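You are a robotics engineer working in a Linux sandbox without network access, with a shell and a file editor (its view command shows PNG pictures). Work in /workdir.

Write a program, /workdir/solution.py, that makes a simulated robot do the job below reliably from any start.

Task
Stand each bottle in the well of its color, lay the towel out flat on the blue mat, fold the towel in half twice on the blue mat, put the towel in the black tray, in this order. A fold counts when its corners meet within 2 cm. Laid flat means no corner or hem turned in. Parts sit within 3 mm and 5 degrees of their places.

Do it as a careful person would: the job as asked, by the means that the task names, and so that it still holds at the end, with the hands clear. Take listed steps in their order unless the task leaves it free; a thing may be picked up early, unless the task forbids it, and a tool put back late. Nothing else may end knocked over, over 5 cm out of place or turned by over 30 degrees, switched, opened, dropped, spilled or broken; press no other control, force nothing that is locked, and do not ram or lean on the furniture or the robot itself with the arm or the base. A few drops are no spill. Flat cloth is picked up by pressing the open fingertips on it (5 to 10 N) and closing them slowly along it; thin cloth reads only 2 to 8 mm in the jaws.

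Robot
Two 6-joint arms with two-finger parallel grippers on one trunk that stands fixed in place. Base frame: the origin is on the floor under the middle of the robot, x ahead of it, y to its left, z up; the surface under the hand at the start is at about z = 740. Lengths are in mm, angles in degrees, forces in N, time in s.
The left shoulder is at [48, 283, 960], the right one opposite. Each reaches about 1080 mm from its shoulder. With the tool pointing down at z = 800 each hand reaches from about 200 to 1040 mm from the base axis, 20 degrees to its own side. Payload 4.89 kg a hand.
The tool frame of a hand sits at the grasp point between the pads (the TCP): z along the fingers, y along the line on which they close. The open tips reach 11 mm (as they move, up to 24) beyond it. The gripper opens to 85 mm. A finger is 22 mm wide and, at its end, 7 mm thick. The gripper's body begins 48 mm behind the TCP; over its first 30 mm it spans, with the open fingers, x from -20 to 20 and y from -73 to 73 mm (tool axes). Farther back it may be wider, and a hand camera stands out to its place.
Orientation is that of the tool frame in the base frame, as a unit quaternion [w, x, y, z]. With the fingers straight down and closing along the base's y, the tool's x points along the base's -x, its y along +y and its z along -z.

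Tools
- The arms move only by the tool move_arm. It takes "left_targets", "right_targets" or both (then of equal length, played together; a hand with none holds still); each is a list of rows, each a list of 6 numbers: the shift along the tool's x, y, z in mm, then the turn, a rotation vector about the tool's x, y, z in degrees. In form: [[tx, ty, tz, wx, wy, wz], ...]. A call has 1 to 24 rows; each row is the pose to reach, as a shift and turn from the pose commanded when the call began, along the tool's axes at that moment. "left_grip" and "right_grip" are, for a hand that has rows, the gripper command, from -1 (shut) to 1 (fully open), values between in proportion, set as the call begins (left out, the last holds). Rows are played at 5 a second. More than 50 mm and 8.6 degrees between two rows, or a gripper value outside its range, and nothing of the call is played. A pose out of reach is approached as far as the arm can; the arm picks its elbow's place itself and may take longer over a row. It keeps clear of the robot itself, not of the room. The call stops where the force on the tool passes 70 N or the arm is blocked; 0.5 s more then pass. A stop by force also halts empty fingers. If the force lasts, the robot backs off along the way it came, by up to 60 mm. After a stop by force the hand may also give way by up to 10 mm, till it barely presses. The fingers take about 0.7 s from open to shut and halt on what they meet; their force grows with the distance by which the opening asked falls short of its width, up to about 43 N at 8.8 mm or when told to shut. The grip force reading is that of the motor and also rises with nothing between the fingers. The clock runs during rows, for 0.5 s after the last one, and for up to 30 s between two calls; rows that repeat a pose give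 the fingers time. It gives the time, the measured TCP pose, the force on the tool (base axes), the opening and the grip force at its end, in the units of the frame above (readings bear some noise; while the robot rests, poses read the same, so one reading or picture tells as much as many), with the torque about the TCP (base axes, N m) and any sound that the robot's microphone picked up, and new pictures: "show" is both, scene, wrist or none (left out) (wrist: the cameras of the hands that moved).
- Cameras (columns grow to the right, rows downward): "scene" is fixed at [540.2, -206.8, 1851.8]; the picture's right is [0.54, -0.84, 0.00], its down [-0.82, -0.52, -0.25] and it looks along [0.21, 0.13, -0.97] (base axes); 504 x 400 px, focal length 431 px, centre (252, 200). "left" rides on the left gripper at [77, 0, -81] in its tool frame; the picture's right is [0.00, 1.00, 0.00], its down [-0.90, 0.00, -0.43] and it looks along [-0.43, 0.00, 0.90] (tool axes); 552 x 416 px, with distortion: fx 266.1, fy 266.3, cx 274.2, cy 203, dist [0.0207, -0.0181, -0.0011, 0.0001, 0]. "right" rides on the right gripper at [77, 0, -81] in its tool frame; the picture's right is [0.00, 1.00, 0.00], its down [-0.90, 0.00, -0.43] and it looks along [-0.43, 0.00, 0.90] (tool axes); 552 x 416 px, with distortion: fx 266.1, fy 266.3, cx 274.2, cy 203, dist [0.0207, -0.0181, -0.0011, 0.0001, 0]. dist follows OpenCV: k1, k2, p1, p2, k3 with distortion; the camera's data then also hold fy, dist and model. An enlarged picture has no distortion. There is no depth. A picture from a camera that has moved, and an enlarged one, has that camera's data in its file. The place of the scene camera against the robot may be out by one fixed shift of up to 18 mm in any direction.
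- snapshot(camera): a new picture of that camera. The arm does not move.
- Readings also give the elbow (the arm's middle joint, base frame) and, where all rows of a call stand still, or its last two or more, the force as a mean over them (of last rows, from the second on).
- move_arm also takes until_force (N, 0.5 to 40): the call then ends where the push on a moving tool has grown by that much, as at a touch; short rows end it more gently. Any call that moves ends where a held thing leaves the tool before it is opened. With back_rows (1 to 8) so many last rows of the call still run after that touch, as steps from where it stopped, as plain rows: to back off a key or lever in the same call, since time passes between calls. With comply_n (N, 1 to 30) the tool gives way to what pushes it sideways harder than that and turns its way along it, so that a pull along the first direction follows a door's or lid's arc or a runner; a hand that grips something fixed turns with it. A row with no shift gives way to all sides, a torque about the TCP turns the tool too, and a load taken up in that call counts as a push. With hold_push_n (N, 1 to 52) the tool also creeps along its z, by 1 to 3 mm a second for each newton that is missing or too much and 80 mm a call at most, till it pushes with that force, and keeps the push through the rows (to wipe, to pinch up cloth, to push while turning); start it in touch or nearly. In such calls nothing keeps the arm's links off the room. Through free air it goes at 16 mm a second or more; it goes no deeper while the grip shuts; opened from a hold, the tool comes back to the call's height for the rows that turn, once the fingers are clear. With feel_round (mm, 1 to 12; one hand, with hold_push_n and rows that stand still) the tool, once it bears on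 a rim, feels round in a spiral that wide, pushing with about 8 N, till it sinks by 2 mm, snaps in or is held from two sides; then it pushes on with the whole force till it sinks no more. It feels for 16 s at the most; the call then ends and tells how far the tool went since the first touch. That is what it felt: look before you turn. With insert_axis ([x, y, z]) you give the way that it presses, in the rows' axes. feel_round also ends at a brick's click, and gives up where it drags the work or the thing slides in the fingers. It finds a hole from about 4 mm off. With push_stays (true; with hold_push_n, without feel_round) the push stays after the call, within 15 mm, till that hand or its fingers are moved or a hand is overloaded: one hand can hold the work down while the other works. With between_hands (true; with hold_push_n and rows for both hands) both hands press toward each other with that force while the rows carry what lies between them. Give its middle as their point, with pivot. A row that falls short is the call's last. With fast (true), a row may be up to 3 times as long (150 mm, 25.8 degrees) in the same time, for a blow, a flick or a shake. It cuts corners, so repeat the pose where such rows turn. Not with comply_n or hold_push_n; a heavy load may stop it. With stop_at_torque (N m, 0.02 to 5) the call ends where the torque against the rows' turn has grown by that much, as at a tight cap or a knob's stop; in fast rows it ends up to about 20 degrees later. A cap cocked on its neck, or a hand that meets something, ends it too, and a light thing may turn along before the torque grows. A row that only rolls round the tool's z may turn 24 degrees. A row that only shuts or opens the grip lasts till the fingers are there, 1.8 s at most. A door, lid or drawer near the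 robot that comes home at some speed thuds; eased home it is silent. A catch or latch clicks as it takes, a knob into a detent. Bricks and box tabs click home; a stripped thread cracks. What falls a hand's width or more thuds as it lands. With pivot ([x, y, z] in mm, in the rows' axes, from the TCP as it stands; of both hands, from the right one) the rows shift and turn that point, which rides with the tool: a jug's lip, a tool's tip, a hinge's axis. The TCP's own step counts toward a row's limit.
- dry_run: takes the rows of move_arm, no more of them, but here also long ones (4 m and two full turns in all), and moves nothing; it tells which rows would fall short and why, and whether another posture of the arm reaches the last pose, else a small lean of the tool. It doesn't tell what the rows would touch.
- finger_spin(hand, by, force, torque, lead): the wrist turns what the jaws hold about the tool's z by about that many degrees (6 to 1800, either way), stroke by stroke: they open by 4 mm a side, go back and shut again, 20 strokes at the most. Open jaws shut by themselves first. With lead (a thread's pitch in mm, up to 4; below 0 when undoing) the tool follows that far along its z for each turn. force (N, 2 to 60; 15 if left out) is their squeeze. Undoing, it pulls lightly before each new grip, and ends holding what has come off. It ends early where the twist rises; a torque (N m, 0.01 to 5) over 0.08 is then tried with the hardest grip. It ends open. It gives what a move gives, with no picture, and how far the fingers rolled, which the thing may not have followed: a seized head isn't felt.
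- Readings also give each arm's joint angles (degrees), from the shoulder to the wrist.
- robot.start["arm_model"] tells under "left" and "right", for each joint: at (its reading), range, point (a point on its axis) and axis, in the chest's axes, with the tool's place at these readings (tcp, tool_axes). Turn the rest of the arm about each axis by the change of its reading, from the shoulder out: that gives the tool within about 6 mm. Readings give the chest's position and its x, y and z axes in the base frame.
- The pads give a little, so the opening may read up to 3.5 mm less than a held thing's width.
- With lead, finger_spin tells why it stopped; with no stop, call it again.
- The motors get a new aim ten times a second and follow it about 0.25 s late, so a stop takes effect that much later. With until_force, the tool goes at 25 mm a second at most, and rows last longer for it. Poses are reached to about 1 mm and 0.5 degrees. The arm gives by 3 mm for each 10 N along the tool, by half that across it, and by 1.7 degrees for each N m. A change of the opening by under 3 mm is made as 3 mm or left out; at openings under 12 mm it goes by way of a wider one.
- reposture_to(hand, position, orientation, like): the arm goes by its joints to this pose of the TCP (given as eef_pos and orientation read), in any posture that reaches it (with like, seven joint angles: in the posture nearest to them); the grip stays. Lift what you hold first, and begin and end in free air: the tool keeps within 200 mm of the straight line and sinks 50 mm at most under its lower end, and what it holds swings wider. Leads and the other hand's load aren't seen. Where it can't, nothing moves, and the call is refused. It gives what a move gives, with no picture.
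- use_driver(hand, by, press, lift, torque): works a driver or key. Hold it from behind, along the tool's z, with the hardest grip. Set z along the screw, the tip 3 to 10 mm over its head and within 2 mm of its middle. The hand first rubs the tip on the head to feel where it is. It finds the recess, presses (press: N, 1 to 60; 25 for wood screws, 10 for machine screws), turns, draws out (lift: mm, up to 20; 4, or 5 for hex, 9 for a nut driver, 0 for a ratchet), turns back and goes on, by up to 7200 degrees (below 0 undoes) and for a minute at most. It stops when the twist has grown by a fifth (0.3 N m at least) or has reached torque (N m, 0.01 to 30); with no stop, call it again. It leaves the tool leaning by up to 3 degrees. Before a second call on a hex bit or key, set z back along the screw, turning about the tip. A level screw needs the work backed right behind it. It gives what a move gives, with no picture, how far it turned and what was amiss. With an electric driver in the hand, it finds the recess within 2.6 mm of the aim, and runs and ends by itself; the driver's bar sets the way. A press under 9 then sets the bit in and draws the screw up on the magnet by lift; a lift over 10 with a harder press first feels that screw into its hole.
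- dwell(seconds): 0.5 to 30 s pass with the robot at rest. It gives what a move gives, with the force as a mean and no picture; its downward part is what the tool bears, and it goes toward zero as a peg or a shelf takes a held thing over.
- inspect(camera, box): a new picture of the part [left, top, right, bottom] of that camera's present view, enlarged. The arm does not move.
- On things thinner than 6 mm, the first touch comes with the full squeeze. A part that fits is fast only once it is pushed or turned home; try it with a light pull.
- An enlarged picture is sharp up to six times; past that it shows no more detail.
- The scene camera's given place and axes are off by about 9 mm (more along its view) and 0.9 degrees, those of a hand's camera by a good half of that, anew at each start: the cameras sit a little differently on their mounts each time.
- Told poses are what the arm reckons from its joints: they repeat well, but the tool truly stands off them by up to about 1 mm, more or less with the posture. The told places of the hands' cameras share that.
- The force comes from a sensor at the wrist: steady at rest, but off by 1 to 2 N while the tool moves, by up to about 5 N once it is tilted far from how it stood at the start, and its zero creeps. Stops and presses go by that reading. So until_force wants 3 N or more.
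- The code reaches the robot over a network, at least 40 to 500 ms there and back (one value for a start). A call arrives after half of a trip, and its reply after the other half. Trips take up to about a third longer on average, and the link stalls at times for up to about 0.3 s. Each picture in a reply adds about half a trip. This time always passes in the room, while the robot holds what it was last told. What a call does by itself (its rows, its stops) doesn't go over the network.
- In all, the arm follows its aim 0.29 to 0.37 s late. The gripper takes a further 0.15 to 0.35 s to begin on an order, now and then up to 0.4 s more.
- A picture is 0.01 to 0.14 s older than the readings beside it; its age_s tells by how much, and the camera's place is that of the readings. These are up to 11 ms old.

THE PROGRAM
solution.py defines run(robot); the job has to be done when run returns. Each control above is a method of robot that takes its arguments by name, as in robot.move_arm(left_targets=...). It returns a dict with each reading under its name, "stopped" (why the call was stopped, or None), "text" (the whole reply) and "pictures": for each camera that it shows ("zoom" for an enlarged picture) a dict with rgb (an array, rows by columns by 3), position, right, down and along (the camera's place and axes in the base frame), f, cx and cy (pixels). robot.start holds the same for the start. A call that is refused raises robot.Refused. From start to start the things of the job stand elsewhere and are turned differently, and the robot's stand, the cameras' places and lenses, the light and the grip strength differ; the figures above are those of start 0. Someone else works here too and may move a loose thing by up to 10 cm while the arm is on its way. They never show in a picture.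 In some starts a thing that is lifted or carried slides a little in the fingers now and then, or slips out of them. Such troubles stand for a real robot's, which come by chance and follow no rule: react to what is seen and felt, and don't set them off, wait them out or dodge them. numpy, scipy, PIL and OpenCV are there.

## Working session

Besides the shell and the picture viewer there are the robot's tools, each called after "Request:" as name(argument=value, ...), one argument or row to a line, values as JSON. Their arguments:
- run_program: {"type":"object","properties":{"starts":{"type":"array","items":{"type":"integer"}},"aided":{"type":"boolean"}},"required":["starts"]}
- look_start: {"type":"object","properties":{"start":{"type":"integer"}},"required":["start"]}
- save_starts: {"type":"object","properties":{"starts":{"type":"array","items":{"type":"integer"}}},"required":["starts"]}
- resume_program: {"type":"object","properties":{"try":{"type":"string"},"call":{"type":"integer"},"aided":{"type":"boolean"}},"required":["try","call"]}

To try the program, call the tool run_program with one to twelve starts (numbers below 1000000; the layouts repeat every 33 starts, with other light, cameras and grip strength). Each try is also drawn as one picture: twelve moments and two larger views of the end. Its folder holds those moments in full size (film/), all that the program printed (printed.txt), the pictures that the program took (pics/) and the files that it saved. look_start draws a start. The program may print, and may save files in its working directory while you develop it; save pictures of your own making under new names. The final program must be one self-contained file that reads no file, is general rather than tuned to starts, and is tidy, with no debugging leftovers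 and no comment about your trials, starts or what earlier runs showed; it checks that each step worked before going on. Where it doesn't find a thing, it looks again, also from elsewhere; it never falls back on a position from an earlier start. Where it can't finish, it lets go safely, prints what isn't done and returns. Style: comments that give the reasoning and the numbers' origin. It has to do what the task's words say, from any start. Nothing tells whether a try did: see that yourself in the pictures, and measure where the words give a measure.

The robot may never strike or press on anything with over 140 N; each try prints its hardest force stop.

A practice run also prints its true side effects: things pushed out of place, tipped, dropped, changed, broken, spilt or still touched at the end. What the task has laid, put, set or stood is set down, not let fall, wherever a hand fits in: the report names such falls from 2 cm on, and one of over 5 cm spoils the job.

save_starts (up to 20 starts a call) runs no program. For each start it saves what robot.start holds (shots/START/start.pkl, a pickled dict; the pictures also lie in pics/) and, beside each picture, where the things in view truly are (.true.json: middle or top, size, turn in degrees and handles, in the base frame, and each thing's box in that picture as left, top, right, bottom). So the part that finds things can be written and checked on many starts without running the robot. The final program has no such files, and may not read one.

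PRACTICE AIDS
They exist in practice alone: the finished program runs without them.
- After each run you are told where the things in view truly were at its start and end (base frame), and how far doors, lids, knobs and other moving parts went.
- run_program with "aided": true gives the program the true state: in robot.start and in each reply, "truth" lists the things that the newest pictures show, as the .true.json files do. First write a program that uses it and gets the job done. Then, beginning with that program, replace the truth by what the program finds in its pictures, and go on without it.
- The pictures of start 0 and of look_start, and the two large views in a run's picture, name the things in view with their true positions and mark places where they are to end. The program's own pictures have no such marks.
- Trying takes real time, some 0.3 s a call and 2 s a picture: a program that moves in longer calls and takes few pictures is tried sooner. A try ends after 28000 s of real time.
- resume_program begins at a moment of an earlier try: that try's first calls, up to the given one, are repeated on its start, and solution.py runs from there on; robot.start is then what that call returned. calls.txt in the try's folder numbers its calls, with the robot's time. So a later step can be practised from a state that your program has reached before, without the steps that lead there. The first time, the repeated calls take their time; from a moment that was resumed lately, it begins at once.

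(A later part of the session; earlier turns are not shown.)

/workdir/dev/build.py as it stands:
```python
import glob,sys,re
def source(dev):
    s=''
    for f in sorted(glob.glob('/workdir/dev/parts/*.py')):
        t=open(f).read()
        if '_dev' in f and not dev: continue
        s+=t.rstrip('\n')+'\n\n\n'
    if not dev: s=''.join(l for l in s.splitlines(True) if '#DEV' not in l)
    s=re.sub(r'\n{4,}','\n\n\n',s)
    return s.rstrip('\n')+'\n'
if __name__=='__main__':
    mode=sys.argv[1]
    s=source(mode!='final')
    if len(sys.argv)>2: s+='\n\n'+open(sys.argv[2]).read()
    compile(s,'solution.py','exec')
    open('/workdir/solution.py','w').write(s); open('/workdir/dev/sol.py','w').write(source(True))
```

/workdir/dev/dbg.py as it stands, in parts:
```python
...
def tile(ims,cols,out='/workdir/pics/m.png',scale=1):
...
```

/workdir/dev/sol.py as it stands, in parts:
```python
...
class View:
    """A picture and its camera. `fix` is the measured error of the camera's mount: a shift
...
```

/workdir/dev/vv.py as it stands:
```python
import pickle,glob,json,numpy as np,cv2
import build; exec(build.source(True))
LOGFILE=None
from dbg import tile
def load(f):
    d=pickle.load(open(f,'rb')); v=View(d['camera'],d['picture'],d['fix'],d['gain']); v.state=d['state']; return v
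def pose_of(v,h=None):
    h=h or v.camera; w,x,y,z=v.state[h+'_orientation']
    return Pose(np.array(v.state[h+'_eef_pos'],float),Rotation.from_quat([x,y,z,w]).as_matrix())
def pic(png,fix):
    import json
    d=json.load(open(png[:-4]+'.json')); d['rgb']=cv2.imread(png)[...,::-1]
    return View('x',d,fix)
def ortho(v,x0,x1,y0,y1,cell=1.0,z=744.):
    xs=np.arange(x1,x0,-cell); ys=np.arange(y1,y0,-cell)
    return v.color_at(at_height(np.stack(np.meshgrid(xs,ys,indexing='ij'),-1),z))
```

```bash
cd /workdir/dev; cat parts/00_head.py; cat parts/30_bottle_vision.py parts/50_bottles.py
```

```text
from typing import NamedTuple

import cv2
import numpy as np
from scipy.optimize import least_squares
from scipy.spatial.transform import Rotation
# ---------------------------------------------------------------- finding bottles

# A bottle's radius at heights above its bottom, measured in pictures: body, shoulder, cap, nozzle.
BOTTLE_RADIUS, BOTTLE_HEIGHT = 17.0, 112.0
BOTTLE_PROFILE = ((0, 68, 80, 92, 95, 112), (17, 17, 11, 11, 5, 2.5))


class Bottle(NamedTuple):
    color: int
    foot: np.ndarray    # middle of its bottom
    axis: np.ndarray

    @property
    def upright(self):
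        return self.axis[2] > 0.9

    def point(self, height):
        return self.foot + self.axis * height

    def distance(self, points):
        """Roughly how far points are outside the bottle."""
        height = (points - self.foot) @ self.axis
        inside = np.clip(height, 0, BOTTLE_HEIGHT)
        radial = np.linalg.norm(points - self.point(height[..., None]), axis=-1) - np.interp(inside, *BOTTLE_PROFILE)
        return np.where(height == inside, radial, np.hypot(np.maximum(radial, 0), height - inside))


def facing(view, feet, axes):
    """Unit vectors across the bottles: toward the camera, and sideways."""
    toward = view.position - feet
    toward = unit(toward - axes * (toward * axes).sum(-1, keepdims=True))
    return toward, np.cross(axes, toward)


def bottle_scores(view, color, feet, axes, sunk=False):
    """How well a bottle at each place explains the picture, from 0 to 1. Of one that is `sunk`
    in a well only the top counts, as the rest is hidden and its own color lies all round it."""
    toward, side = facing(view, feet, axes)

    def labels(spots):      # height, radius, angle from the side that faces the camera
        h, r, (c, s) = spots[:, 0:1], spots[:, 1:2], polar(spots[:, 2]).T[..., None]
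        return view.label_at(feet[:, None] + h * axes[:, None] + r * (c * toward[:, None] + s * side[:, None]))

    body = labels(np.r_[grid([60] if sunk else [8, 25, 42, 60], [16], [-40, 0, 40]), grid([71], [15], [-45, 0, 45])]) == color
    cap = labels(np.r_[grid([87], [10], [-40, 0, 40]), grid([93, 104], [0], [0])]) == WHITE
    if sunk:
        return body.mean(1) * cap.mean(1)
    beside = labels(np.r_[grid([10, 35, 60], [24], [-90, 90]), grid([-9], [21], [-25, 25])]) != color
    beside_cap = labels(grid([108], [15], [-90, 90])) != WHITE
    return body.mean(1) * (0.4 + 0.6 * cap.mean(1)) * (0.3 + 0.6 * beside.mean(1) + 0.1 * beside_cap.mean(1))


def bottle_edges(view, bottle):
    """Outline of a bottle for this camera: points, outward normals, tangents and classes inside."""
    toward, side = facing(view, bottle.foot, bottle.axis)
    offset = view.position - bottle.foot
    graze = np.degrees(np.arccos(min(BOTTLE_RADIUS / max(offset @ toward, 1), 1)))
    flanks = grid(np.arange(6, 64, 4), [BOTTLE_RADIUS], [-graze, graze])
    bottom = grid([0.5], [16.3], np.arange(-60, 61, 8))
    collar = grid([80.5], [11], np.arange(-60, 61, 12))
    crown = grid([92], [11], [105, 115, 125, 135, -105, -115, -125, -135])
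    spots = np.r_[flanks, bottom, collar, crown]
    c, s = polar(spots[:, 2]).T[..., None]
    radial = c * toward + s * side
    points = bottle.point(spots[:, 0:1]) + spots[:, 1:2] * radial
    tangents = np.cross(bottle.axis, radial)
    tangents[:len(flanks)] = bottle.axis
    # The normals are set square to the line of sight, so that a millimetre is one on the picture too.
    normals = unit(np.cross(tangents, points - view.position))
    normals *= np.sign((normals * radial).sum(1, keepdims=True))
    inner = np.repeat([bottle.color, WHITE], [len(flanks) + len(bottom), len(collar) + len(crown)])
    return points, normals, inner


def fit_bottle(view, bottle, shifts, turn_axis=None, pivot=None):
    """Moves the bottle along the directions `shifts`, and turns it about `turn_axis` through
    `pivot`, till its outline fits. Returns it with the share of the outline that was found."""
    size = view.pixel_size(bottle.point(50))
    for reach in np.maximum([7, 5, 3.5, 3], 4 * size):
        points, normals, inner = bottle_edges(view, bottle)
        offsets, clear, _ = view.find_edges(points, normals, inner, reach)
        if clear.sum() < 10:
            return bottle, 0.0
        motions = [np.broadcast_to(shift, points.shape) for shift in shifts]
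        if turn_axis is not None:
            motions.append(np.cross(turn_axis, points - pivot) * np.radians(1))
        effect = np.stack([(motion * normals).sum(1) for motion in motions], 1)[clear]
        step = least_squares(lambda x: np.r_[effect @ x - offsets[clear], 0.1 * x], np.zeros(len(motions)),
                             loss="soft_l1", f_scale=size / 2).x
        foot, axis = bottle.foot, bottle.axis
        if turn_axis is not None:
            turn = rotation(turn_axis * step[-1])
            foot, axis = pivot + turn @ (foot - pivot), turn @ axis
        bottle = Bottle(bottle.color, foot + step[:len(shifts)] @ np.array(shifts), axis)
    return bottle, float((clear & (np.abs(offsets) < 1.5)).mean())


def find_bottle(view, color, places, lying=False):
    """The bottle of this color, standing or lying at one of these points of the surface, and its score."""
    if lying:
        middles = places + UP * BOTTLE_RADIUS
        middles = middles[view.label_at(middles) == color]
        middles = middles[::len(middles) // 600 + 1]
        directions = at_height(polar(np.arange(0, 360, 10)), 0.0)
        axes = np.tile(directions, (len(middles), 1))
        feet = np.repeat(middles, len(directions), axis=0) - axes * 34
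    else:
        feet = places[np.isin(view.label_at(places + UP * 20), (color, WHITE))]
        axes = np.broadcast_to(UP, feet.shape)
    if not len(feet):
        return None, 0.0
    scores = bottle_scores(view, color, feet, axes)
    best = scores.argmax()
    bottle = Bottle(color, feet[best], axes[best])
    turn = (UP, bottle.point(34)) if lying else ()
    bottle, outline = fit_bottle(view, bottle, np.eye(3)[:2], *turn)
    score = max(scores[best], bottle_scores(view, color, bottle.foot[None], bottle.axis[None])[0])
    return bottle, score * min(1.0, 0.6 + outline)
# ---------------------------------------------------------------- step 1: the bottles

class BottleSorter:
    """Stands each bottle in its well. The right hand fills the caddy; a bottle that it cannot
    take there in one go (too far off, or lying) is first stood on a free spot of the mat."""

    GRIP_HEIGHT = 72.0      # the pads then hold the body's top 18 mm, and the nozzle clears the palm
    GRIP_HEIGHT_LYING = 52.0
    APPROACH_WIDTH = 52.0   # 9 mm of room on either side of the bottle
    RELEASE_WIDTH = 44.0    # enough to let go between the bottles in the caddy
    ROOM = 4.0              # least gap between the hand and anything else

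    def __init__(self, bench):
        self.bench, self.body = bench, bench.body

    def run(self):
        """Takes the bottles in the order of the instruction card. Returns the colors left over."""
        tries = dict.fromkeys(COLOR_NAMES, 0)
        while True:
            waiting = [color for color in COLOR_NAMES if not self.is_home(color)]
            open_ones = [color for color in waiting if tries[color] < 7]
            if not open_ones:
                return waiting
            color = min(open_ones, key=lambda c: tries[c] // 3)     # a hard one waits for more room
            tries[color] += 1
            log("== bottle", COLOR_NAMES[color], tries[color])  #DEV
            if color not in self.bench.bottles or not self.advance(self.bench.bottles[color]):
                self.bench.recount_bottles()

    def is_home(self, color):
        return color in self.bench.bottles and self.bench.in_well(self.bench.bottles[color])

    # ---- planning

    def room(self, hand, pose, width, color):
        """Gap round the hand at this pose; negative if it does not fit or cannot get there."""
        arm = self.body.arms[hand]
        if not (arm.reaches(pose) and arm.reaches(self.hover(pose))):
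            return -1.0
        points = pose.point + hand_points(width) @ pose.axes.T
        if points[:, 2].min() < MAT_Z + 1:
            return -1.0
        return self.bench.clearance(points, skip=color)

    @staticmethod
    def hover(pose):
        """80 mm back, where the fingertips are above the nozzles and the camera sees the bottle."""
        return pose.shifted(35 * UP - 45 * pose.axes[:, 2])

    def grasp_pose(self, bottle, yaw, tilt):
        """The fingers always close level and across the bottle; the hand leans about that line."""
        if bottle.upright:
            return Pose(bottle.point(self.GRIP_HEIGHT), tool_axes(yaw, tilt))
        axes = tool_axes(heading(bottle.axis) + yaw, tilt, heading(-bottle.axis))
        return Pose(bottle.point(self.GRIP_HEIGHT_LYING) - 14 * axes[:, 2], axes)

    def grasps(self, bottle):
        """The ways to take a bottle, best first: hand, yaw and tilt."""
        if bottle.upright:
            ways = grid(np.arange(0, 360, 10), [0, 15, -15, 25, -25, 35, -35, 45, -45])
        else:       # leaning toward its bottom, so that a quarter turn stands it up
            ways = grid([0, 180], [30, 38, 45, 52, 60])
        found = []
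        for hand in HANDS:
            for yaw, tilt in ways:
                pose = self.grasp_pose(bottle, yaw, tilt)
                room = self.room(hand, pose, self.APPROACH_WIDTH, bottle.color)
                if room > self.ROOM:
                    lean = abs(tilt) if bottle.upright else abs(tilt - 45)
                    roll = abs(self.body.arms[hand].posture(pose)[3])
                    found.append((lean + 20 * (hand == "left") + 3 * max(0, 14 - room) + 0.04 * roll, hand, yaw, tilt))
        return [way[1:] for way in sorted(found)]

    def standing_pose(self, hand, grasp, bottle, foot):
        """The best pose in which the hand stands the bottle, as held in `grasp`, on `foot`; or None."""
        upright = rotation(turn_between(bottle.axis, UP))
        best, best_cost = None, np.inf
        for turn in np.arange(-180, 180, 5):
            matrix = rotation(UP * turn) @ upright
            pose = Pose(foot + matrix @ (grasp.point - bottle.foot), matrix @ grasp.axes)
            room = self.room(hand, pose, self.RELEASE_WIDTH, bottle.color)
            if room > 1:
                rolls = [self.body.arms[hand].coordinates(p)[6] for p in (grasp, pose)]
                cost = 6 * max(0, 12 - room) + 0.05 * abs(rolls[1] - rolls[0])
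                if cost < best_cost:
                    best, best_cost = pose, cost
        return best

    def free_spots(self, bottle):
        """Spots on the mat, nearest first, from which the right hand can take a bottle straight down."""
        spots = at_height(placed(grid(around(140, 35), around(175, 35)), self.bench.poses["mat"]), MAT_Z)
        spots = [spot for spot in spots if self.bench.clearance(spot[None] + UP * 20, bottle.color) > 55
                 and self.body.arms["right"].reaches(Pose(spot + UP * 150, tool_axes(0)), spare=40)]
        return sorted(spots, key=lambda spot: dist(spot, bottle.foot))

    def plan(self, bottle):
        """Hand, yaw, tilt and the spot on the mat to take it to (None: straight to its well)."""
        ways = self.grasps(bottle)
        for hand, yaw, tilt in ways[:12]:
            grasp = self.grasp_pose(bottle, yaw, tilt)
            if hand == "right" and bottle.upright and abs(tilt) <= 15 \
                    and self.standing_pose(hand, grasp, bottle, self.bench.well(bottle.color)):
                return hand, yaw, tilt, None
        for hand, yaw, tilt in ways[:6]:
            for spot in self.free_spots(bottle)[:25]:
                if self.standing_pose(hand, self.grasp_pose(bottle, yaw, tilt), bottle, spot):
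                    return hand, yaw, tilt, spot
        return None

    # ---- doing

    def advance(self, bottle):
        """One pick and place. False if afterwards it is not known where the bottle is."""
        plan = self.plan(bottle)
        log("plan", plan)  #DEV
        if plan is None:
            return False
        hand, yaw, tilt, spot = plan
        self.bench.park([other for other in HANDS if other != hand])
        self.bench.travel({hand: self.hover(self.grasp_pose(bottle, yaw, tilt))}, height=900.0,
                          widths={hand: self.APPROACH_WIDTH}, rest=2, show="wrist")
        seen = self.look_again(self.body.view(hand), bottle)
        if seen is None:
            return False
        grasp = self.grasp_pose(seen, yaw, tilt)
        if dist(seen.foot, bottle.foot) > 10 or self.room(hand, grasp, self.APPROACH_WIDTH, seen.color) < 1:
            return True     # things have moved: plan anew
        held = self.take(hand, seen, grasp)
        return held is not None and self.stand(hand, held, spot)

    def look_again(self, view, bottle):
        """Measures the bottle from near by, and notes where its neighbours are now."""
        bench = self.bench
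        places = bench.free_places(bottle.foot, 200)
        for color, other in list(bench.bottles.items()):
            if color != bottle.color and other.upright and not bench.in_well(other):
                found, score = find_bottle(view, color, places)
                if score > 0.8:
                    bench.bottles[color] = found
        for reach, least in ((12, 0.45), (130, 0.7)):
            found, score = find_bottle(view, bottle.color, bench.free_places(bottle.foot, reach), not bottle.upright)
            log("seen", found, score, truth(self.body, COLOR_NAMES[bottle.color] + " sq"))  #DEV
            if score > least:
                bench.bottles[bottle.color] = found
                return found
        return None

    def holds(self, hand):
        """The pads give, so a 34 mm body reads 30.5 to 34 mm."""
        return 28 < self.body.width(hand) < 38

    def take(self, hand, bottle, grasp):
        """Grips the bottle. Returns it in the tool's frame, or None with the hand clear again."""
        body = self.body
        if not body.move({hand: [self.hover(grasp), grasp]}, step=20, rest=1):
            body.settle(hand, grasp, within=1.0)
            body.stay([hand], widths={hand: 20.0})
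        if not self.holds(hand):
            self.let_go(hand, self.APPROACH_WIDTH)
            return None
        point, axes = body.pose(hand)
        centred = np.array([1.0, 0.0, 1.0])     # the closing fingers centre it between them
        return Bottle(bottle.color, (bottle.foot - point) @ axes * centred, unit(bottle.axis @ axes * centred))

    def let_go(self, hand, width, **options):
        self.body.stay([hand], widths={hand: width})
        self.body.move({hand: self.hover(self.body.pose(hand))}, step=25, **options)

    def carried(self, hand, held):
        point, axes = self.body.pose(hand)
        return Bottle(held.color, point + axes @ held.foot, axes @ held.axis)

    def check_hold(self, hand, held, view):
        """Measures how the bottle sits between the pads now: it may have slid or swung there."""
        point, axes = self.body.pose(hand)
        before = self.carried(hand, held)
        slides, swings = grid(np.arange(-6, 25, 3), np.arange(-24, 25, 3)).T
        turns = Rotation.from_rotvec(swings[:, None] * axes[:, 1], degrees=True)
        feet = point + turns.apply(before.point(-slides[:, None]) - point)
        directions = turns.apply(before.axis)
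        scores = bottle_scores(view, held.color, feet, directions) - 0.003 * (np.abs(slides) + np.abs(swings))
        guess = Bottle(held.color, feet[scores.argmax()], directions[scores.argmax()])
        fits = [fit_bottle(view, start, [start.axis], axes[:, 1], point) for start in (before, guess)]
        bottle, outline = max(fits, key=lambda fit: fit[1])
        now = Bottle(held.color, (bottle.foot - point) @ axes, bottle.axis @ axes)
        log("in hand", held.foot, held.axis * 57.3, "->", now.foot, now.axis * 57.3, [f[1] for f in fits], truth(self.body, COLOR_NAMES[held.color] + " sq"))  #DEV
        return now if outline > 0.4 and dist(now.foot, held.foot) > 2.0 else held

    def stand(self, hand, held, spot):
        """Carries the bottle to its well, or to `spot`, and stands it there."""
        body, bench, color = self.body, self.bench, held.color
        bench.bottles.pop(color)
        rim = CADDY_Z if spot is None else MAT_Z
        for _ in range(4):
            target = bench.well(color) if spot is None else spot
            pose = self.standing_pose(hand, body.pose(hand), self.carried(hand, held), target)
            if pose is None:
                break
            above = pose.shifted(UP * (rim + 30 - target[2]))
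            high = dist(body.pose(hand).point[:2], above.point[:2]) > 12
            bench.travel({hand: above}, height=Bench.TRAVEL_Z if high else 0.0, rest=2, show="wrist")
            if not self.holds(hand):
                return False
            view = body.view(hand)
            held = self.check_hold(hand, held, view)
            if spot is None:
                if not bench.check_caddy(view):
                    break
                target = bench.well(color)
            if dist(self.carried(hand, held).foot[:2], target[:2]) < 12:
                if self.lower(hand, held, target, rim):
                    return self.release(hand, held, target)
                if not self.holds(hand):
                    return False
        return spot is None and self.put_back(hand, held)

    def put_back(self, hand, held):
        """The well was not to be had: stands the bottle on the mat, and finds the caddy anew."""
        bottle = self.carried(hand, held)
        for spot in self.free_spots(bottle):
            if self.standing_pose(hand, self.body.pose(hand), bottle, spot):
                self.bench.bottles[held.color] = bottle
                done = self.stand(hand, held, spot)
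                old = self.bench.poses["caddy"]
                self.bench.find("caddy")
                new, self.bench.poses["caddy"] = self.bench.poses["caddy"], old
                self.bench.move_caddy(new)
                return done
        return False

    def lower(self, hand, held, target, rim):
        """Lowers the bottle till it stands on `target`. False, and lifted again, if it sticks."""
        body = self.body
        bottle, grasp = self.carried(hand, held), body.pose(hand)
        upright = rotation(turn_between(bottle.axis, UP))
        final = Pose(target + upright @ (grasp.point - bottle.foot), upright @ grasp.axes)
        entry = final.shifted(UP * (rim + 5 - target[2]))
        body.move({hand: [entry.shifted(UP * 12), entry]}, step=12, rest=1)
        body.settle(hand, entry)
        body.move({hand: final.shifted(-6 * UP)}, step=4, until_force=5.0)

        def height():
            return self.carried(hand, held).foot[2] - target[2]

        if height() > 8 and rim > target[2] and self.holds(hand):
            # It sits on the rim: feel round for the well, then go on down.
            body.stay([hand], hold_push_n=10.0, feel_round=4.0, insert_axis=[float(c) for c in -held.axis])
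            if height() < rim - target[2] - 3:
                body.move({hand: body.pose(hand).shifted(-(height() + 6) * UP)}, step=4, until_force=6.0)
        log("lowered to", self.carried(hand, held).foot, truth(self.body, COLOR_NAMES[held.color] + " sq"))  #DEV
        if height() < 8 and self.holds(hand):
            return True
        body.move({hand: body.pose(hand).raised_to(entry.point[2] + 25)}, step=15)
        return False

    def release(self, hand, held, target):
        """Lets go, and looks whether the bottle stands where it should."""
        self.let_go(hand, self.RELEASE_WIDTH, rest=2, show="wrist")
        view = self.body.view(hand)
        bottle = Bottle(held.color, target, UP)
        feet = target + at_height(grid(*[around(3, 1.5)] * 2), 0.0)
        score = bottle_scores(view, held.color, feet, np.broadcast_to(UP, feet.shape), sunk=True).max()
        log("released", score, target, truth(self.body, COLOR_NAMES[held.color] + " sq"))  #DEV
        if score > 0.5:
            self.bench.bottles[held.color] = bottle
        return score > 0.5
```

```bash
cd /workdir/dev; cat xp.py; echo ------; cat r_fold2.py; echo ------; cat r1.py; echo -----; cat r_bottles.py; cat lg.sh; cat dbg.py; cat mont.py; ls ../runs
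```

```text
# helpers for experiments (appended after the dev build)
def resume(robot, s):
    d = _pickle.load(open(f"/workdir/runs/008_start{s}/bench.pkl", "rb"))
    robot.start.setdefault("arm_model", d["arm_model"])
    body = Body(robot); bench = Bench(body)
    body.fixes = d["fixes"]; bench.poses = d["poses"]; bench.bottles = {c: Bottle(*b) for c, b in d["bottles"].items()}
    return body, bench

def tw(body, note=""):
    for t in body.state.get("truth") or []:
        if t["name"] == "towel":
            log("TRUTH", note, np.array(t["own_corners"]).astype(int).tolist(), t["lies_open"], t["top_z"])
            return np.array(t["own_corners"]), np.array(t["centre"])
    log("TRUTH none", note)
    return None, None

def scene(body, note="", box=None):
    body.state = dict(body.state); r = body.robot.snapshot(camera="scene")
    body.state["truth"] = r.get("truth"); body.state["pictures"] = r["pictures"]
    c = tw(body, note)
    if box is not None:
        body.close_up(body.view("scene"), at_height(grid(box[:2], box[2:]), TABLE_Z))
    return c

def tip_reach(width):
    return float(np.interp(width, [0, 30, 45, 85], [25, 24, 22.5, 11]))

def xpinch(body, bench, spots, width=45.0, steps=(30, 15, 0), push=7.0):
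    """spots: hand -> (xy, yaw, tilt)"""
    down = {h: Pose(at_height(xy, bench.surface_z(np.asarray(xy))), tool_axes(yaw, tilt)) for h, (xy, yaw, tilt) in spots.items()}
    down = {h: p.shifted(-p.axes[:, 2] * tip_reach(width)) for h, p in down.items()}
    bench.travel({h: p.shifted(UP * 40) for h, p in down.items()}, height=880.0, widths=dict.fromkeys(spots, width))
    body.move({h: p.shifted(UP * 5) for h, p in down.items()}, step=20)
    body.stay(list(spots), rows=4, hold_push_n=push, show="wrist")
    for w in steps:
        body.stay(list(spots), rows=1, hold_push_n=push, widths=dict.fromkeys(spots, w), show="wrist" if w == 0 else None)

def unpinch(body, hands, steps=(14, 28, 42, 56), push=4.0):
    body.stay(hands, rows=3, hold_push_n=push)
    for w in steps:
        body.stay(hands, rows=1, hold_push_n=push, widths=dict.fromkeys(hands, w))
    body.move({k: body.pose(k).shifted(UP * 70) for k in hands}, step=20, rest=1, show="wrist")
P = lambda *p: np.array(p, float)

def wipe(body, bench, strokes, push=4.0, width=0.0):
    """strokes: hand -> (xy, shift, yaw)"""
    down = {h: body.arms[h].leaning(at_height(xy, MAT_Z + 26), yaw, 15) for h, (xy, sh, yaw) in strokes.items()}
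    bench.travel({h: p.shifted(UP * 25) for h, p in down.items()}, height=850.0, widths=dict.fromkeys(strokes, width))
    body.move({h: p.shifted(UP * 3) for h, p in down.items()}, step=20)
    body.stay(list(strokes), rows=3, hold_push_n=push)
    body.move({h: body.pose(h).shifted(at_height(sh, 0.0)) for h, (xy, sh, yaw) in strokes.items()}, step=6, hold_push_n=push)
    body.move({h: body.pose(h).shifted(UP * 50) for h in strokes}, step=25)
def hinged(p, shift, deg, toward):
    axis = at_height(-left_of(polar(toward)), 0.0)
    R_ = rotation(axis * deg)
    tip = p.point + 20 * p.axes[:, 2]
    return Pose(tip + shift + R_ @ (p.point - tip), R_ @ p.axes)

import os
def claim(n):
    for k in range(n):
        try:
            os.close(os.open(f"/workdir/dev/claims/{k}", os.O_CREAT | os.O_EXCL)); return k
        except FileExistsError: pass
    return 0

def edge_pose(xy, inward, tilt, width, z):
    """pose with the lower edges of the tips on xy"""
    axes = tool_axes(heading(inward), tilt)
    return Pose(at_height(xy, z) - axes @ P(11, 0, tip_reach(width)), axes)

def press(body, hands, push, **o):
    for _ in range(5):
        body.stay(hands, rows=4, hold_push_n=push, **o)
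        if all(-body.force(h) @ body.pose(h).axes[:, 2] > 0.7 * push for h in hands): return True
    return False

def slide(body, bench, strokes, push=5.0, width=0.0):
    down = {h: edge_pose(xy, inward, 10, width, MAT_Z + 2.4) for h, (xy, sh, inward) in strokes.items()}
    bench.travel({h: p.shifted(UP * 20) for h, p in down.items()}, height=830.0, widths=dict.fromkeys(strokes, width))
    body.move({h: p.shifted(UP * 2) for h, p in down.items()}, step=20)
    press(body, list(strokes), push)
    body.move({h: body.pose(h).shifted(at_height(sh, 0.0)) for h, (xy, sh, inward) in strokes.items()}, step=4, rest=2, hold_push_n=push)
    body.move({h: body.pose(h).shifted(UP * 40) for h in strokes}, step=25)
------
def run(robot):
    body, bench = resume(robot, 0)
    k = claim(4); log("variant", k)
    tilt, aim, want, W = [(32, 1.0, 9.0, 60.0), (32, 1.0, 9.0, 60.0)][k]
    c, mid = scene(body, "begin")
    hem = c[:, :2].mean(0); Y = P(0, 1); X = P(1, 0)
    crease = hem + Y * 198
    bench.travel({"right": edge_pose(hem, Y, tilt, W, MAT_Z + 25), "left": edge_pose(crease, -Y, 25, W, MAT_Z + 30)}, height=830.0, widths=dict.fromkeys(HANDS, W), rest=2, show="wrist")
    o = hem_offset(body.view("left"), crease, Y, 20, z=MAT_Z + 4); log("crease", o); crease = crease + Y * o
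    for _ in range(4):
        vr = body.view("right")
        o = hem_offset(vr, hem, -Y, 35); log("hem", o); hem = hem - Y * o
        s = [ledge(vr, hem + X * d, -Y, 7) for d in (-W / 2, W / 2)]; log("strip", s)
        if min(s) > want - 1.5: break
        p = edge_pose(hem + Y * (max(s) + 5), Y, tilt, W, MAT_Z + 2.4)
        body.move({"right": p.shifted(-p.axes[:, 2] * 2)}, step=15)
        press(body, ["right"], 5.0)
        body.move({"right": body.pose("right").shifted(at_height(Y * (want - min(s) + 3), 0.0))}, step=3, rest=2, hold_push_n=5.0)
        body.move({"right": [body.pose("right").shifted(UP * 12), edge_pose(hem, Y, tilt, W, MAT_Z + 25)]}, step=15, rest=2, show="wrist")
    scene(body, "slid")
    down = {"right": edge_pose(hem + Y * aim, Y, tilt, W, MAT_Z + 0.6), "left": edge_pose(crease - Y * 7, -Y, 25, W, MAT_Z + 1.2)}
    body.move({h: p.shifted(-p.axes[:, 2] * 2) for h, p in down.items()}, step=10, rest=1)
    press(body, HANDS, 8.0, show="wrist")
    for h in HANDS: body.view(h); log(h, body.pose(h).point - down[h].point)
    for w in np.linspace(W, 0, 6)[1:]:
        body.stay(HANDS, rows=1, hold_push_n=8.0, widths=dict.fromkeys(HANDS, w), show="wrist" if w == 0 else None)
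    scene(body, "pinched")
    p = {h: body.pose(h) for h in HANDS}
    body.move({h: p[h].shifted(UP * 165) for h in HANDS}, step=20, rest=2)
    scene(body, "lifted", (620, 1000, -150, 200))
    body.move({h: [p[h].shifted(P(-150, 0, 165))] for h in HANDS}, step=25, rest=3)
    if k == 0:
        body.move({h: [p[h].shifted(P(-150, 0, 135)), p[h].shifted(P(-70, 0, 70)), p[h].shifted(P(10, 0, 15)), p[h].shifted(P(70, 0, 6))] for h in HANDS}, step=15, rest=1)
    else:
        body.move({h: [hinged(p[h], P(-150, 0, 135), 15, 180), hinged(p[h], P(-70, 0, 70), 30, 180), hinged(p[h], P(10, 0, 20), 40, 180), hinged(p[h], P(70, 0, 12), 40, 180)] for h in HANDS}, step=15, rest=1)
    scene(body, "down")
    body.stay(HANDS, rows=2, widths=dict.fromkeys(HANDS, 25))
    body.move({h: [body.pose(h).shifted(-body.pose(h).axes[:, 2] * 40), body.pose(h).shifted(-body.pose(h).axes[:, 2] * 100)] for h in HANDS}, step=20)
    bench.park(["left"])
    bench.look_from({"right": (770, 40, 900, 0)})
    scene(body, "released")
------
def run(robot):
    body, bench = resume(robot, 0)
    k = claim(4); log("variant", k)
    c, mid = scene(body, "begin")
    v = body.view("scene"); v = body.close_up(v, at_height(grid([700, 950], [-80, 200]), MAT_Z))
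    X = P(1, 0); arm = body.arms["right"]
    crease = P(880, 58); o = hem_offset(v, crease, X, 20, z=MAT_Z + 8); log("crease", o); crease = crease + X * o
    W = 56.0
    def pose(xy, z, head, tilt=0.0):
        axes = tool_axes(head + 90, tilt, heading(at_height(xy, 0.) - arm.base))
        return Pose(at_height(xy, z) - axes[:, 2] * 25, axes)
    down = pose(crease - X * 18, MAT_Z + 2 - 5, 0.0, 0.0)
    bench.travel({"right": down.shifted(UP * 40)}, height=860.0, widths={"right": W}, show="wrist")
    body.move({"right": down.shifted(UP * 4)}, step=20)
    press(body, ["right"], 5.0)
    for w in (42, 28, 14, 0):
        body.stay(["right"], hold_push_n=5.0, widths={"right": w}, show="wrist" if w == 0 else None)
    tray = bench.poses["tray"]; d = polar(tray[2] - 90); head = tray[2] - 90
    start = body.pose("right").point[:2]
    if k == 0:
        R_ = 85.0
        path = [pose(start + R_ * (P(0, -1) + polar(90 - a)), MAT_Z + 12, -a, 15 * min(a / 40, 1)) for a in range(0, 91, 15)]
        body.move({"right": path}, step=12, turn=6, show="wrist"); scene(body, "turned", (700, 1080, -250, 200))
        body.move({"right": [pose(tray[:2] - d * 190, MAT_Z + 15, head, 5), pose(tray[:2] - d * 150, TRAY_RIM_Z + 12, head)]}, step=15, show="wrist"); scene(body, "at rim")
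    else:
        body.move({"right": [pose(start + P(-30, 0), MAT_Z + 100, 0), pose(start + P(-60, -30), MAT_Z + 200, 0, 5), pose(tray[:2] - d * 330 - X * 50, MAT_Z + 200, head, 15)]}, step=20, rest=3, show="wrist"); scene(body, "hanging", (700, 1080, -250, 200))
        body.move({"right": [pose(tray[:2] - d * 310 - X * 40, MAT_Z + 150, head, 15), pose(tray[:2] - d * 230, MAT_Z + 70, head, 10), pose(tray[:2] - d * 150, TRAY_RIM_Z + 12, head)]}, step=15, show="wrist"); scene(body, "at rim")
    body.move({"right": [pose(tray[:2] - d * 80, TRAY_RIM_Z + 12, head), pose(tray[:2] + d * 20, TRAY_FLOOR_Z + 14, head), pose(tray[:2] + d * 70, TRAY_FLOOR_Z + 8, head)]}, step=15, rest=1)
    scene(body, "in")
    body.stay(["right"], rows=2, widths={"right": 28})
    body.move({"right": body.pose("right").shifted(UP * 80)}, step=20)
    bench.look_from({"right": (870, -430, 930, 0)})
    scene(body, "released")
-----
def run(robot):
    LIMIT[0] = 600
    body = Body(robot); bench = Bench(body)
    bench.survey()
    left = BottleSorter(bench).run()
    bench.park(rest=2, show="scene")
    _pickle.dump(dict(fixes=body.fixes, poses=bench.poses, bottles={c: tuple(b) for c, b in bench.bottles.items()}, arm_model=robot.start["arm_model"]), open("bench.pkl", "wb"))
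    print("left over", left, body.state["clock"], _time.time() - _T0)
#!/bin/bash
# compact log of a run
grep -v '^  view' /workdir/runs/$1*/log.txt | sed -e 's/ e\[[^]]*\]//g' -e "s/'left_grip.*}/}/; s/'right_grip.*}/}/; s/'hold_push_n'/hp/; s/ T\[[^]]*\] lev[-0-9.]*//g; s/  */ /g" | cut -c1-${2:-170}
import numpy as np, cv2
PAL=np.array([[0,0,0],[120,90,60],[90,140,90],[110,140,200],[40,40,40],[255,255,255],[255,0,0],[255,140,0],[255,255,0],[0,220,0],[0,0,255],[170,0,220]],np.uint8)
def tile(ims,cols,out='/workdir/pics/m.png',scale=1):
    ims=[np.clip(i,0,255).astype(np.uint8) for i in ims]
    ims=[np.dstack([i]*3) if i.ndim==2 else i for i in ims]
    h=max(i.shape[0] for i in ims); w=max(i.shape[1] for i in ims)
    W=np.zeros((h*((len(ims)+cols-1)//cols),w*min(cols,len(ims)),3),np.uint8)
    for j,i in enumerate(ims): W[j//cols*h:j//cols*h+i.shape[0],j%cols*w:j%cols*w+i.shape[1]]=i
    if scale!=1: W=cv2.resize(W,None,fx=scale,fy=scale,interpolation=cv2.INTER_AREA if scale<1 else cv2.INTER_CUBIC)
    cv2.imwrite(out,W[...,::-1])
import sys
from PIL import Image, ImageDraw
def mont(out, files, cols=3, scale=1.0):
    ims=[Image.open(f).convert('RGB') for f in files]
    ims=[im.resize((int(im.width*scale),int(im.height*scale)),Image.LANCZOS) if scale!=1 else im for im in ims]
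    w=max(i.width for i in ims); h=max(i.height for i in ims)
    rows=(len(ims)+cols-1)//cols
    W=Image.new('RGB',(w*min(cols,len(ims)),h*rows))
    for j,(im,f) in enumerate(zip(ims,files)):
        ImageDraw.Draw(im).text((3,3),'/'.join(f.split('/')[-1:]),fill=(255,0,255))
        W.paste(im,((j%cols)*w,(j//cols)*h))
    W.save(out)
if __name__=='__main__':
    mont('/workdir/pics/m.png',sys.argv[3:],int(sys.argv[1]),float(sys.argv[2]))
002_start1
003_start0
004_start0
005_start0
005_start1
005_start15
005_start16
005_start6
005_start7
006_start0
007_start0
008_start0
008_start1
008_start10
008_start14
008_start15
008_start16
008_start18
008_start19
008_start2
008_start3
008_start7
008_start8
009_start0
010_start0
011_start0
012_start0
013_start0
014_start0
015_start0
016_start0
017_start0
018_start0
019_start0
020_start0
021_start0
022_start0
023_start0
024_start0
025_start0
026_start0
027_start0
028_start0
029_start0
030_start0
031_start0
032_start0
033_start0
034_start0
035_start0
```

```bash
cd /workdir/runs; for r in 009 010 011 012 013 014 015; do echo == $r; ls ${r}_start0 | head -30 | tr '\n' ' '; echo; ls ${r}_start0/pics | wc -l;  ../dev/lg.sh $r 200 | grep -v '^ \[' | head -20; done; cat ../shots/0/pics/000_scene.true.json | head -80
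```

```text
== 009
calls.txt film film.png log.txt pics printed.txt solution.py v001.pkl v002.pkl v003.pkl 
16
TRUTH start [[791, 335, 741], [929, 346, 754], [869, 404, 753], [686, 426, 741]] 0.27 804.0
TRUTH hang [[776, 122, 872], [800, 46, 782], [777, 84, 947], [765, 137, 1187]] 0.14 1204.0
TRUTH laid [[765, 268, 769], [813, 92, 762], [762, 217, 843], [764, 266, 1084]] 0.18 1101.0
TRUTH [[769, 264, 769], [813, 92, 762], [765, 214, 843], [764, 265, 1084]] 0.18 1101.0
== 010
calls.txt film film.png log.txt pics printed.txt solution.py v001.pkl v002.pkl v003.pkl v004.pkl v005.pkl v006.pkl v007.pkl v008.pkl v009.pkl v010.pkl v011.pkl 
36
TRUTH start [[791, 335, 741], [929, 346, 754], [869, 404, 753], [686, 426, 741]] 0.27 804.0
TRUTH hang [[779, -182, 881], [823, -275, 800], [789, -236, 964], [783, -176, 1183]] 0.15 1211.0
TRUTH laid [[775, -102, 743], [819, -197, 768], [757, 18, 743], [773, 244, 766]] 0.46 787.0
TRUTH [[775, -102, 743], [819, -197, 768], [757, 18, 743], [773, 244, 766]] 0.46 787.0
TRUTH two [[775, -102, 743], [829, -203, 743], [756, 18, 743], [772, 214, 825]] 0.43 843.0
span 399.2000125250499
TRUTH stretched [[813, 28, 743], [813, -116, 743], [824, 180, 768], [851, 204, 1001]] 0.33 1020.0
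TRUTH triangle [[814, 29, 743], [812, -111, 743], [834, 143, 743], [660, 199, 759]] 0.43 789.0
TRUTH released [[814, 29, 743], [812, -111, 743], [834, 143, 743], [633, 180, 750]] 0.44 787.0
== 011
calls.txt film film.png log.txt pics printed.txt solution.py v001.pkl v002.pkl v003.pkl v004.pkl v005.pkl v006.pkl v007.pkl v008.pkl 
24
TRUTH start [[775, -102, 743], [819, -197, 768], [757, 18, 743], [773, 244, 766]] 0.46 787.0
TRUTH two [[856, -89, 776], [848, -217, 1010], [841, 77, 771], [850, 175, 1001]] 0.25 1019.0
span 399.80042521238016
TRUTH stretched [[848, -87, 794], [847, -248, 1015], [850, 62, 787], [851, 204, 1002]] 0.2 1020.0
TRUTH triangle [[868, -89, 744], [657, -243, 773], [869, 63, 743], [660, 199, 760]] 0.52 786.0
TRUTH released [[868, -89, 744], [644, -243, 760], [869, 63, 743], [639, 191, 747]] 0.54 779.0
== 012
calls.txt film film.png log.txt pics printed.txt solution.py v001.pkl v002.pkl v003.pkl v004.pkl v005.pkl v006.pkl v007.pkl v008.pkl 
22
TRUTH start [[868, -89, 744], [657, -243, 773], [869, 63, 743], [660, 199, 760]] 0.52 786.0
TRUTH two [[849, -214, 822], [872, -185, 1066], [871, 151, 1042], [830, 157, 809]] 0.22 1066.0
span 324.2034854840398
TRUTH stretched [[852, -214, 818], [873, -202, 1067], [870, 169, 1045], [822, 161, 809]] 0.18 1067.0
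TRUTH flat [[877, -218, 747], [695, -198, 772], [690, 168, 750], [846, 154, 745]] 0.68 772.0
TRUTH released [[877, -216, 745], [674, -207, 761], [701, 165, 748], [846, 154, 745]] 0.67 778.0
== 013
calls.txt film film.png log.txt pics printed.txt solution.py v001.pkl v002.pkl v003.pkl v004.pkl v005.pkl 
14
TRUTH flat [[663, -224, 743], [930, -198, 767], [924, 168, 748], [650, 170, 743]] 0.84 770.0
TRUTH released [[663, -224, 743], [935, -202, 743], [929, 167, 743], [651, 170, 743]] 0.87 767.0
== 014
calls.txt film film.png log.txt pics printed.txt solution.py v001.pkl v002.pkl v003.pkl v004.pkl v005.pkl v006.pkl v007.pkl v008.pkl 
32
TRUTH start [[663, -224, 743], [935, -202, 743], [929, 167, 743], [651, 170, 743]] 0.87 767.0
TRUTH wiped [[662, -222, 744], [954, -215, 743], [946, 179, 743], [652, 169, 743]] 0.98 751.0
TRUTH lifted [[643, -128, 744], [941, -127, 743], [934, -5, 743], [643, -45, 744]] 0.28 933.0
TRUTH down [[643, -127, 743], [941, -127, 743], [934, -5, 743], [642, -49, 743]] 0.27 932.0
TRUTH released [[636, -130, 743], [932, -124, 743], [930, -7, 743], [638, -47, 743]] 0.32 797.0
== 015
calls.txt film film.png log.txt pics printed.txt solution.py v001.pkl v002.pkl v003.pkl v004.pkl v005.pkl v006.pkl v007.pkl 
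22
[np.True_, np.True_, np.True_, np.True_]
TRUTH lifted [[653, -74, 776], [947, -77, 777], [951, -61, 771], [656, -68, 774]] 0.07 972.0
TRUTH down [[649, -39, 745], [947, -42, 747], [949, -41, 746], [653, -38, 743]] 0.48 772.0
TRUTH released [[650, -39, 745], [947, -42, 747], [949, -41, 746], [653, -38, 744]] 0.51 754.0
{"time_s": 0.0, "things": [{"name": "color wheel caddy", "centre": [679.0, -420.0, 758.0], "size": [170.0, 156.0, 36.0], "yaw": 174.0, "tilt": 0, "foot_top_z": [740.0, 776.0], "box": [320, 257, 400, 355]}, {"name": "white squeeze bottle", "centre": [763.0, 25.0, 798.0], "size": [34.0, 34.0, 112.0], "yaw": 161.0, "tilt": 0, "foot_top_z": [742.0, 854.0], "box": [210, 171, 226, 191]}, {"name": "red squeeze bottle", "centre": [891.0, -103.0, 798.0], "size": [34.0, 34.0, 112.0], "yaw": -124.0, "tilt": 0, "foot_top_z": [742.0, 854.0], "box": [279, 155, 294, 176]}, {"name": "orange squeeze bottle", "centre": [690.0, -121.0, 798.0], "size": [34.0, 34.0, 112.0], "yaw": 110.0, "tilt": 0, "foot_top_z": [742.0, 854.0], "box": [244, 226, 258, 244]}, {"name": "yellow squeeze bottle", "centre": [929.0, 96.0, 798.0], "size": [34.0, 34.0, 112.0], "yaw": 71.0, "tilt": 0, "foot_top_z": [742.0, 854.0], "box": [223, 103, 237, 128]}, {"name": "green squeeze bottle", "centre": [799.0, 85.0, 798.0], "size": [34.0, 34.0, 112.0], "yaw": 108.0, "tilt": 0, "foot_top_z": [742.0, 854.0], "box": [199, 147, 214, 169]}, {"name": "blue squeeze bottle", "centre": [785.0, -202.0, 798.0], "size": [34.0, 34.0, 112.0], "yaw": -51.0, "tilt": 0, "foot_top_z": [742.0, 854.0], "box": [290, 211, 306, 229]}, {"name": "purple squeeze bottle", "centre": [769.0, -78.0, 798.0], "size": [34.0, 34.0, 112.0], "yaw": 33.0, "tilt": 0, "foot_top_z": [742.0, 854.0], "box": [246, 190, 260, 210]}, {"name": "towel",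 "centre": [829.0, 377.0, 761.0], "corners": [[841.0, 284.0, 741.0], [929.0, 346.0, 754.0], [822.0, 484.0, 764.0], [686.0, 426.0, 741.0]], "top_z": 804.0, "own_corners": [[791.0, 335.0, 741.0], [929.0, 346.0, 754.0], [869.0, 404.0, 753.0], [686.0, 426.0, 741.0]], "lies_open": 0.27, "box": [81, 70, 158, 133]}, {"name": "blue mat", "top": [815.0, -15.0, 742.0], "size": [450.0, 380.0], "yaw": -90.0}, {"name": "linen tray", "top": [910.0, -429.0, 744.0], "size": [244.0, 194.0], "yaw": -101.0}]}
```

```bash
cd /workdir/runs; cat 010_start0/solution.py | sed -n '/^def run/,$p'; echo -------; cat 011_start0/solution.py | sed -n '/^def run/,$p'; echo ------; cat 012_start0/solution.py | sed -n '/^def run/,$p'; echo -----; cat 013_start0/solution.py | sed -n '/^def run/,$p'; echo -----; cat 015_start0/solution.py | sed -n '/^def run/,$p'
```

```text
def run(robot):
    body, bench = resume(robot, 0)
    L, R = body.arms["left"], body.arms["right"]
    mx, my, _ = bench.poses["mat"]
    box = [600, 1020, my - 260, my + 300]
    c, mid = scene(body, "start")
    d = unit((mid - c[3])[:2])
    xpinch(body, bench, {"left": (c[3][:2] + 20 * d, heading(d), 0)})
    x = 770
    P = lambda *p: np.array(p, float)
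    body.move({"left": [body.pose("left").raised_to(900), L.leaning(P(x, my + 300, 1210), -60), L.leaning(P(x, my - 170, 1210), -90)]}, rest=3)
    scene(body, "hang")
    body.move({"left": [L.leaning(P(x, my - 150, 1160), -90), L.leaning(P(x, my + 60, 900), -90), L.leaning(P(x, my + 240, 785), -90)]}, step=30, rest=2)
    scene(body, "laid", box)
    bench.look_from({"right": (x + 20, my - 100, 960, 0)})
    c, mid = tw(body)
    d = unit((mid - c[1])[:2])
    xpinch(body, bench, {"right": (c[1][:2] + 20 * d, heading(d), 0)})
    x = 850
    body.move({"left": [L.leaning(P(770, my + 180, 900), -90), L.leaning(P(x, my + 170, 1020), -90)], "right": [R.leaning(P(770, my - 170, 900), 90), R.leaning(P(x, my - 170, 1020), 90)]}, step=30, rest=3)
    scene(body, "two", box)
    body.move({"left": L.leaning(P(x, my + 200, 1020), -90), "right": R.leaning(P(x, my - 200, 1020), 90)}, step=5, until_force=4.0)
    log("span", dist(body.pose("left").point, body.pose("right").point))
    scene(body, "stretched", box)
    h = dist(body.pose("left").point, body.pose("right").point) / 2 - 5
    body.move({k: [A.leaning(P(x, my + s * h, z), -90 * s) for x, z in ((860, 960), (740, 830), (660, 778))] for k, A, s in (("left", L, 1), ("right", R, -1))}, step=25, rest=2)
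    scene(body, "triangle", box)
    body.stay(HANDS, widths=dict.fromkeys(HANDS, 40))
    body.move({k: body.pose(k).raised_to(880) for k in HANDS}, step=20)
    bench.park(rest=2)
    scene(body, "released", box)
-------
def run(robot):
    body, bench = resume(robot, 0)
    L, R = body.arms["left"], body.arms["right"]
    mx, my, _ = bench.poses["mat"]
    box = [600, 1020, my - 260, my + 300]
    P = lambda *p: np.array(p, float)
    c, mid = scene(body, "start")
    d = unit((mid - c[1])[:2]); d = turned(d, 15)
    xpinch(body, bench, {"right": (c[1][:2] + 30 * d, heading(d), 0)}, width=55, steps=(40, 25, 12, 0))
    x = 850
    body.move({"left": [L.leaning(P(770, my + 180, 900), -90), L.leaning(P(x, my + 170, 1020), -90)], "right": [R.leaning(P(770, my - 170, 900), 90), R.leaning(P(x, my - 170, 1020), 90)]}, step=30, rest=3)
    scene(body, "two", box)
    if body.width("right") < 1: return
    body.move({"left": L.leaning(P(x, my + 200, 1020), -90), "right": R.leaning(P(x, my - 200, 1020), 90)}, step=5, until_force=4.0)
    log("span", dist(body.pose("left").point, body.pose("right").point))
    scene(body, "stretched", box)
    h = dist(body.pose("left").point, body.pose("right").point) / 2 - 5
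    body.move({k: [A.leaning(P(x, my + s * h, z), -90 * s) for x, z in ((860, 960), (740, 830), (660, 778))] for k, A, s in (("left", L, 1), ("right", R, -1))}, step=25, rest=2)
    scene(body, "triangle", box)
    body.stay(HANDS, widths=dict.fromkeys(HANDS, 40))
    body.move({k: body.pose(k).raised_to(880) for k in HANDS}, step=20)
    bench.park(rest=2)
    scene(body, "released", box)
------
def run(robot):
    body, bench = resume(robot, 0)
    L, R = body.arms["left"], body.arms["right"]
    mx, my, _ = bench.poses["mat"]
    box = [600, 1020, my - 260, my + 300]
    P = lambda *p: np.array(p, float)
    c, mid = scene(body, "start")
    body.stay(["left"], widths={"left": 55})
    d = unit(unit((c[3] - c[2])[:2]) + unit((c[1] - c[2])[:2]))
    xpinch(body, bench, {"left": (c[2][:2] + 30 * d, heading(-d), 0)}, width=55, steps=(40, 25, 12, 0))
    # lift: right has corner 1, left corner 2
    x = 850
    body.move({"left": [L.leaning(P(840, my + 90, 880), 40), L.leaning(P(x, my + 145, 1070), 45)], "right": [R.leaning(P(690, my - 180, 880), 110), R.leaning(P(x, my - 145, 1070), 135)]}, step=30, rest=3)
    scene(body, "two", box)
    body.move({"left": L.leaning(P(x, my + 180, 1070), 45), "right": R.leaning(P(x, my - 180, 1070), 135)}, step=5, until_force=3.0)
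    log("span", dist(body.pose("left").point, body.pose("right").point))
    scene(body, "stretched", box)
    h = dist(body.pose("left").point, body.pose("right").point) / 2 - 4
    body.move({k: [A.leaning(P(x, my + s * h, z), yaw) for x, z in ((900, 1050), (890, 1000), (780, 860), (700, 790), (670, 775))] for k, A, s, yaw in (("left", L, 1, 45), ("right", R, -1, 135))}, step=25, rest=2)
    scene(body, "flat", box)
    body.stay(HANDS, widths=dict.fromkeys(HANDS, 55))
    body.move({k: body.pose(k).raised_to(880) for k in HANDS}, step=20)
    bench.park(rest=2)
    scene(body, "released", box)
-----
def run(robot):
    body, bench = resume(robot, 0)
    L, R = body.arms["left"], body.arms["right"]
    mx, my, _ = bench.poses["mat"]
    box = [600, 1020, my - 260, my + 300]
    h = dist(body.pose("left").point, body.pose("right").point) / 2 - 3
    body.move({k: [A.leaning(P(x, my + s * h, z), yaw, 12) for x, z in ((630, 1060), (640, 1000), (790, 860), (870, 800), (905, 772))] for k, A, s, yaw in (("left", L, 1, 45), ("right", R, -1, 135))}, step=25, rest=2)
    scene(body, "flat", box)
    unpinch(body, HANDS)
    bench.park(rest=2)
    scene(body, "released", box)
    bench.look_from({"left": (mx - 20, my, 1000, 0)})
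-----
def run(robot):
    body, bench = resume(robot, 0)
    L, R = body.arms["left"], body.arms["right"]
    mx, my, _ = bench.poses["mat"]
    box = [600, 1020, my - 260, my + 300]
    p = {k: body.pose(k) for k in HANDS}
    hg = {"left": 25, "right": 0}
    up = {k: [hinged(p[k], P(0, 0, 100), hg[k] / 2, -90), hinged(p[k], P(0, -40, 215), hg[k], -90)] for k in HANDS}
    log([body.arms[k].reaches(q) for k in HANDS for q in up[k]])
    body.move(up, step=25, rest=3)
    scene(body, "lifted", box)
    body.move({k: [hinged(p[k], s, hg[k], -90) for s in (P(0, -25, 175), P(0, 70, 80), P(0, 160, 10))] for k in HANDS}, step=20, rest=2)
    scene(body, "down", box)
    body.stay(HANDS, widths=dict.fromkeys(HANDS, 25))
    body.move({k: body.pose(k).shifted(P(0, 25, 70)) for k in HANDS}, step=20, rest=1, show="wrist")
    bench.park(rest=2)
    c, mid = scene(body, "released", box)
    bench.look_from({"left": (mx - 20, my + 60, 980, 0)})
```

```bash
cd /workdir/dev; python3 - <<'E'
from vv import *
ims=[]
for s in range(20):
    d=pickle.load(open(f'../shots/{s}/start.pkl','rb'))
    t=[x for x in json.load(open(f'../shots/{s}/pics/000_scene.true.json'))['things'] if x['name']=='towel'][0]
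    v=View('scene',d['pictures']['scene'],np.zeros(6))
    c=np.array(t['centre'])
    im=ortho(v,c[0]-220,c[0]+180,c[1]-200,c[1]+200,1.6).copy()
    for k,p in enumerate(t['own_corners']):
        cv2.circle(im,(int((c[1]+200-p[1])/1.6),int((c[0]+180-p[0])/1.6)),3,(255,0,0) if p[2]<745 else (255,255,0),1)
    ims.append(im)
tile(ims,5)
E
```

```text
(no output)
```

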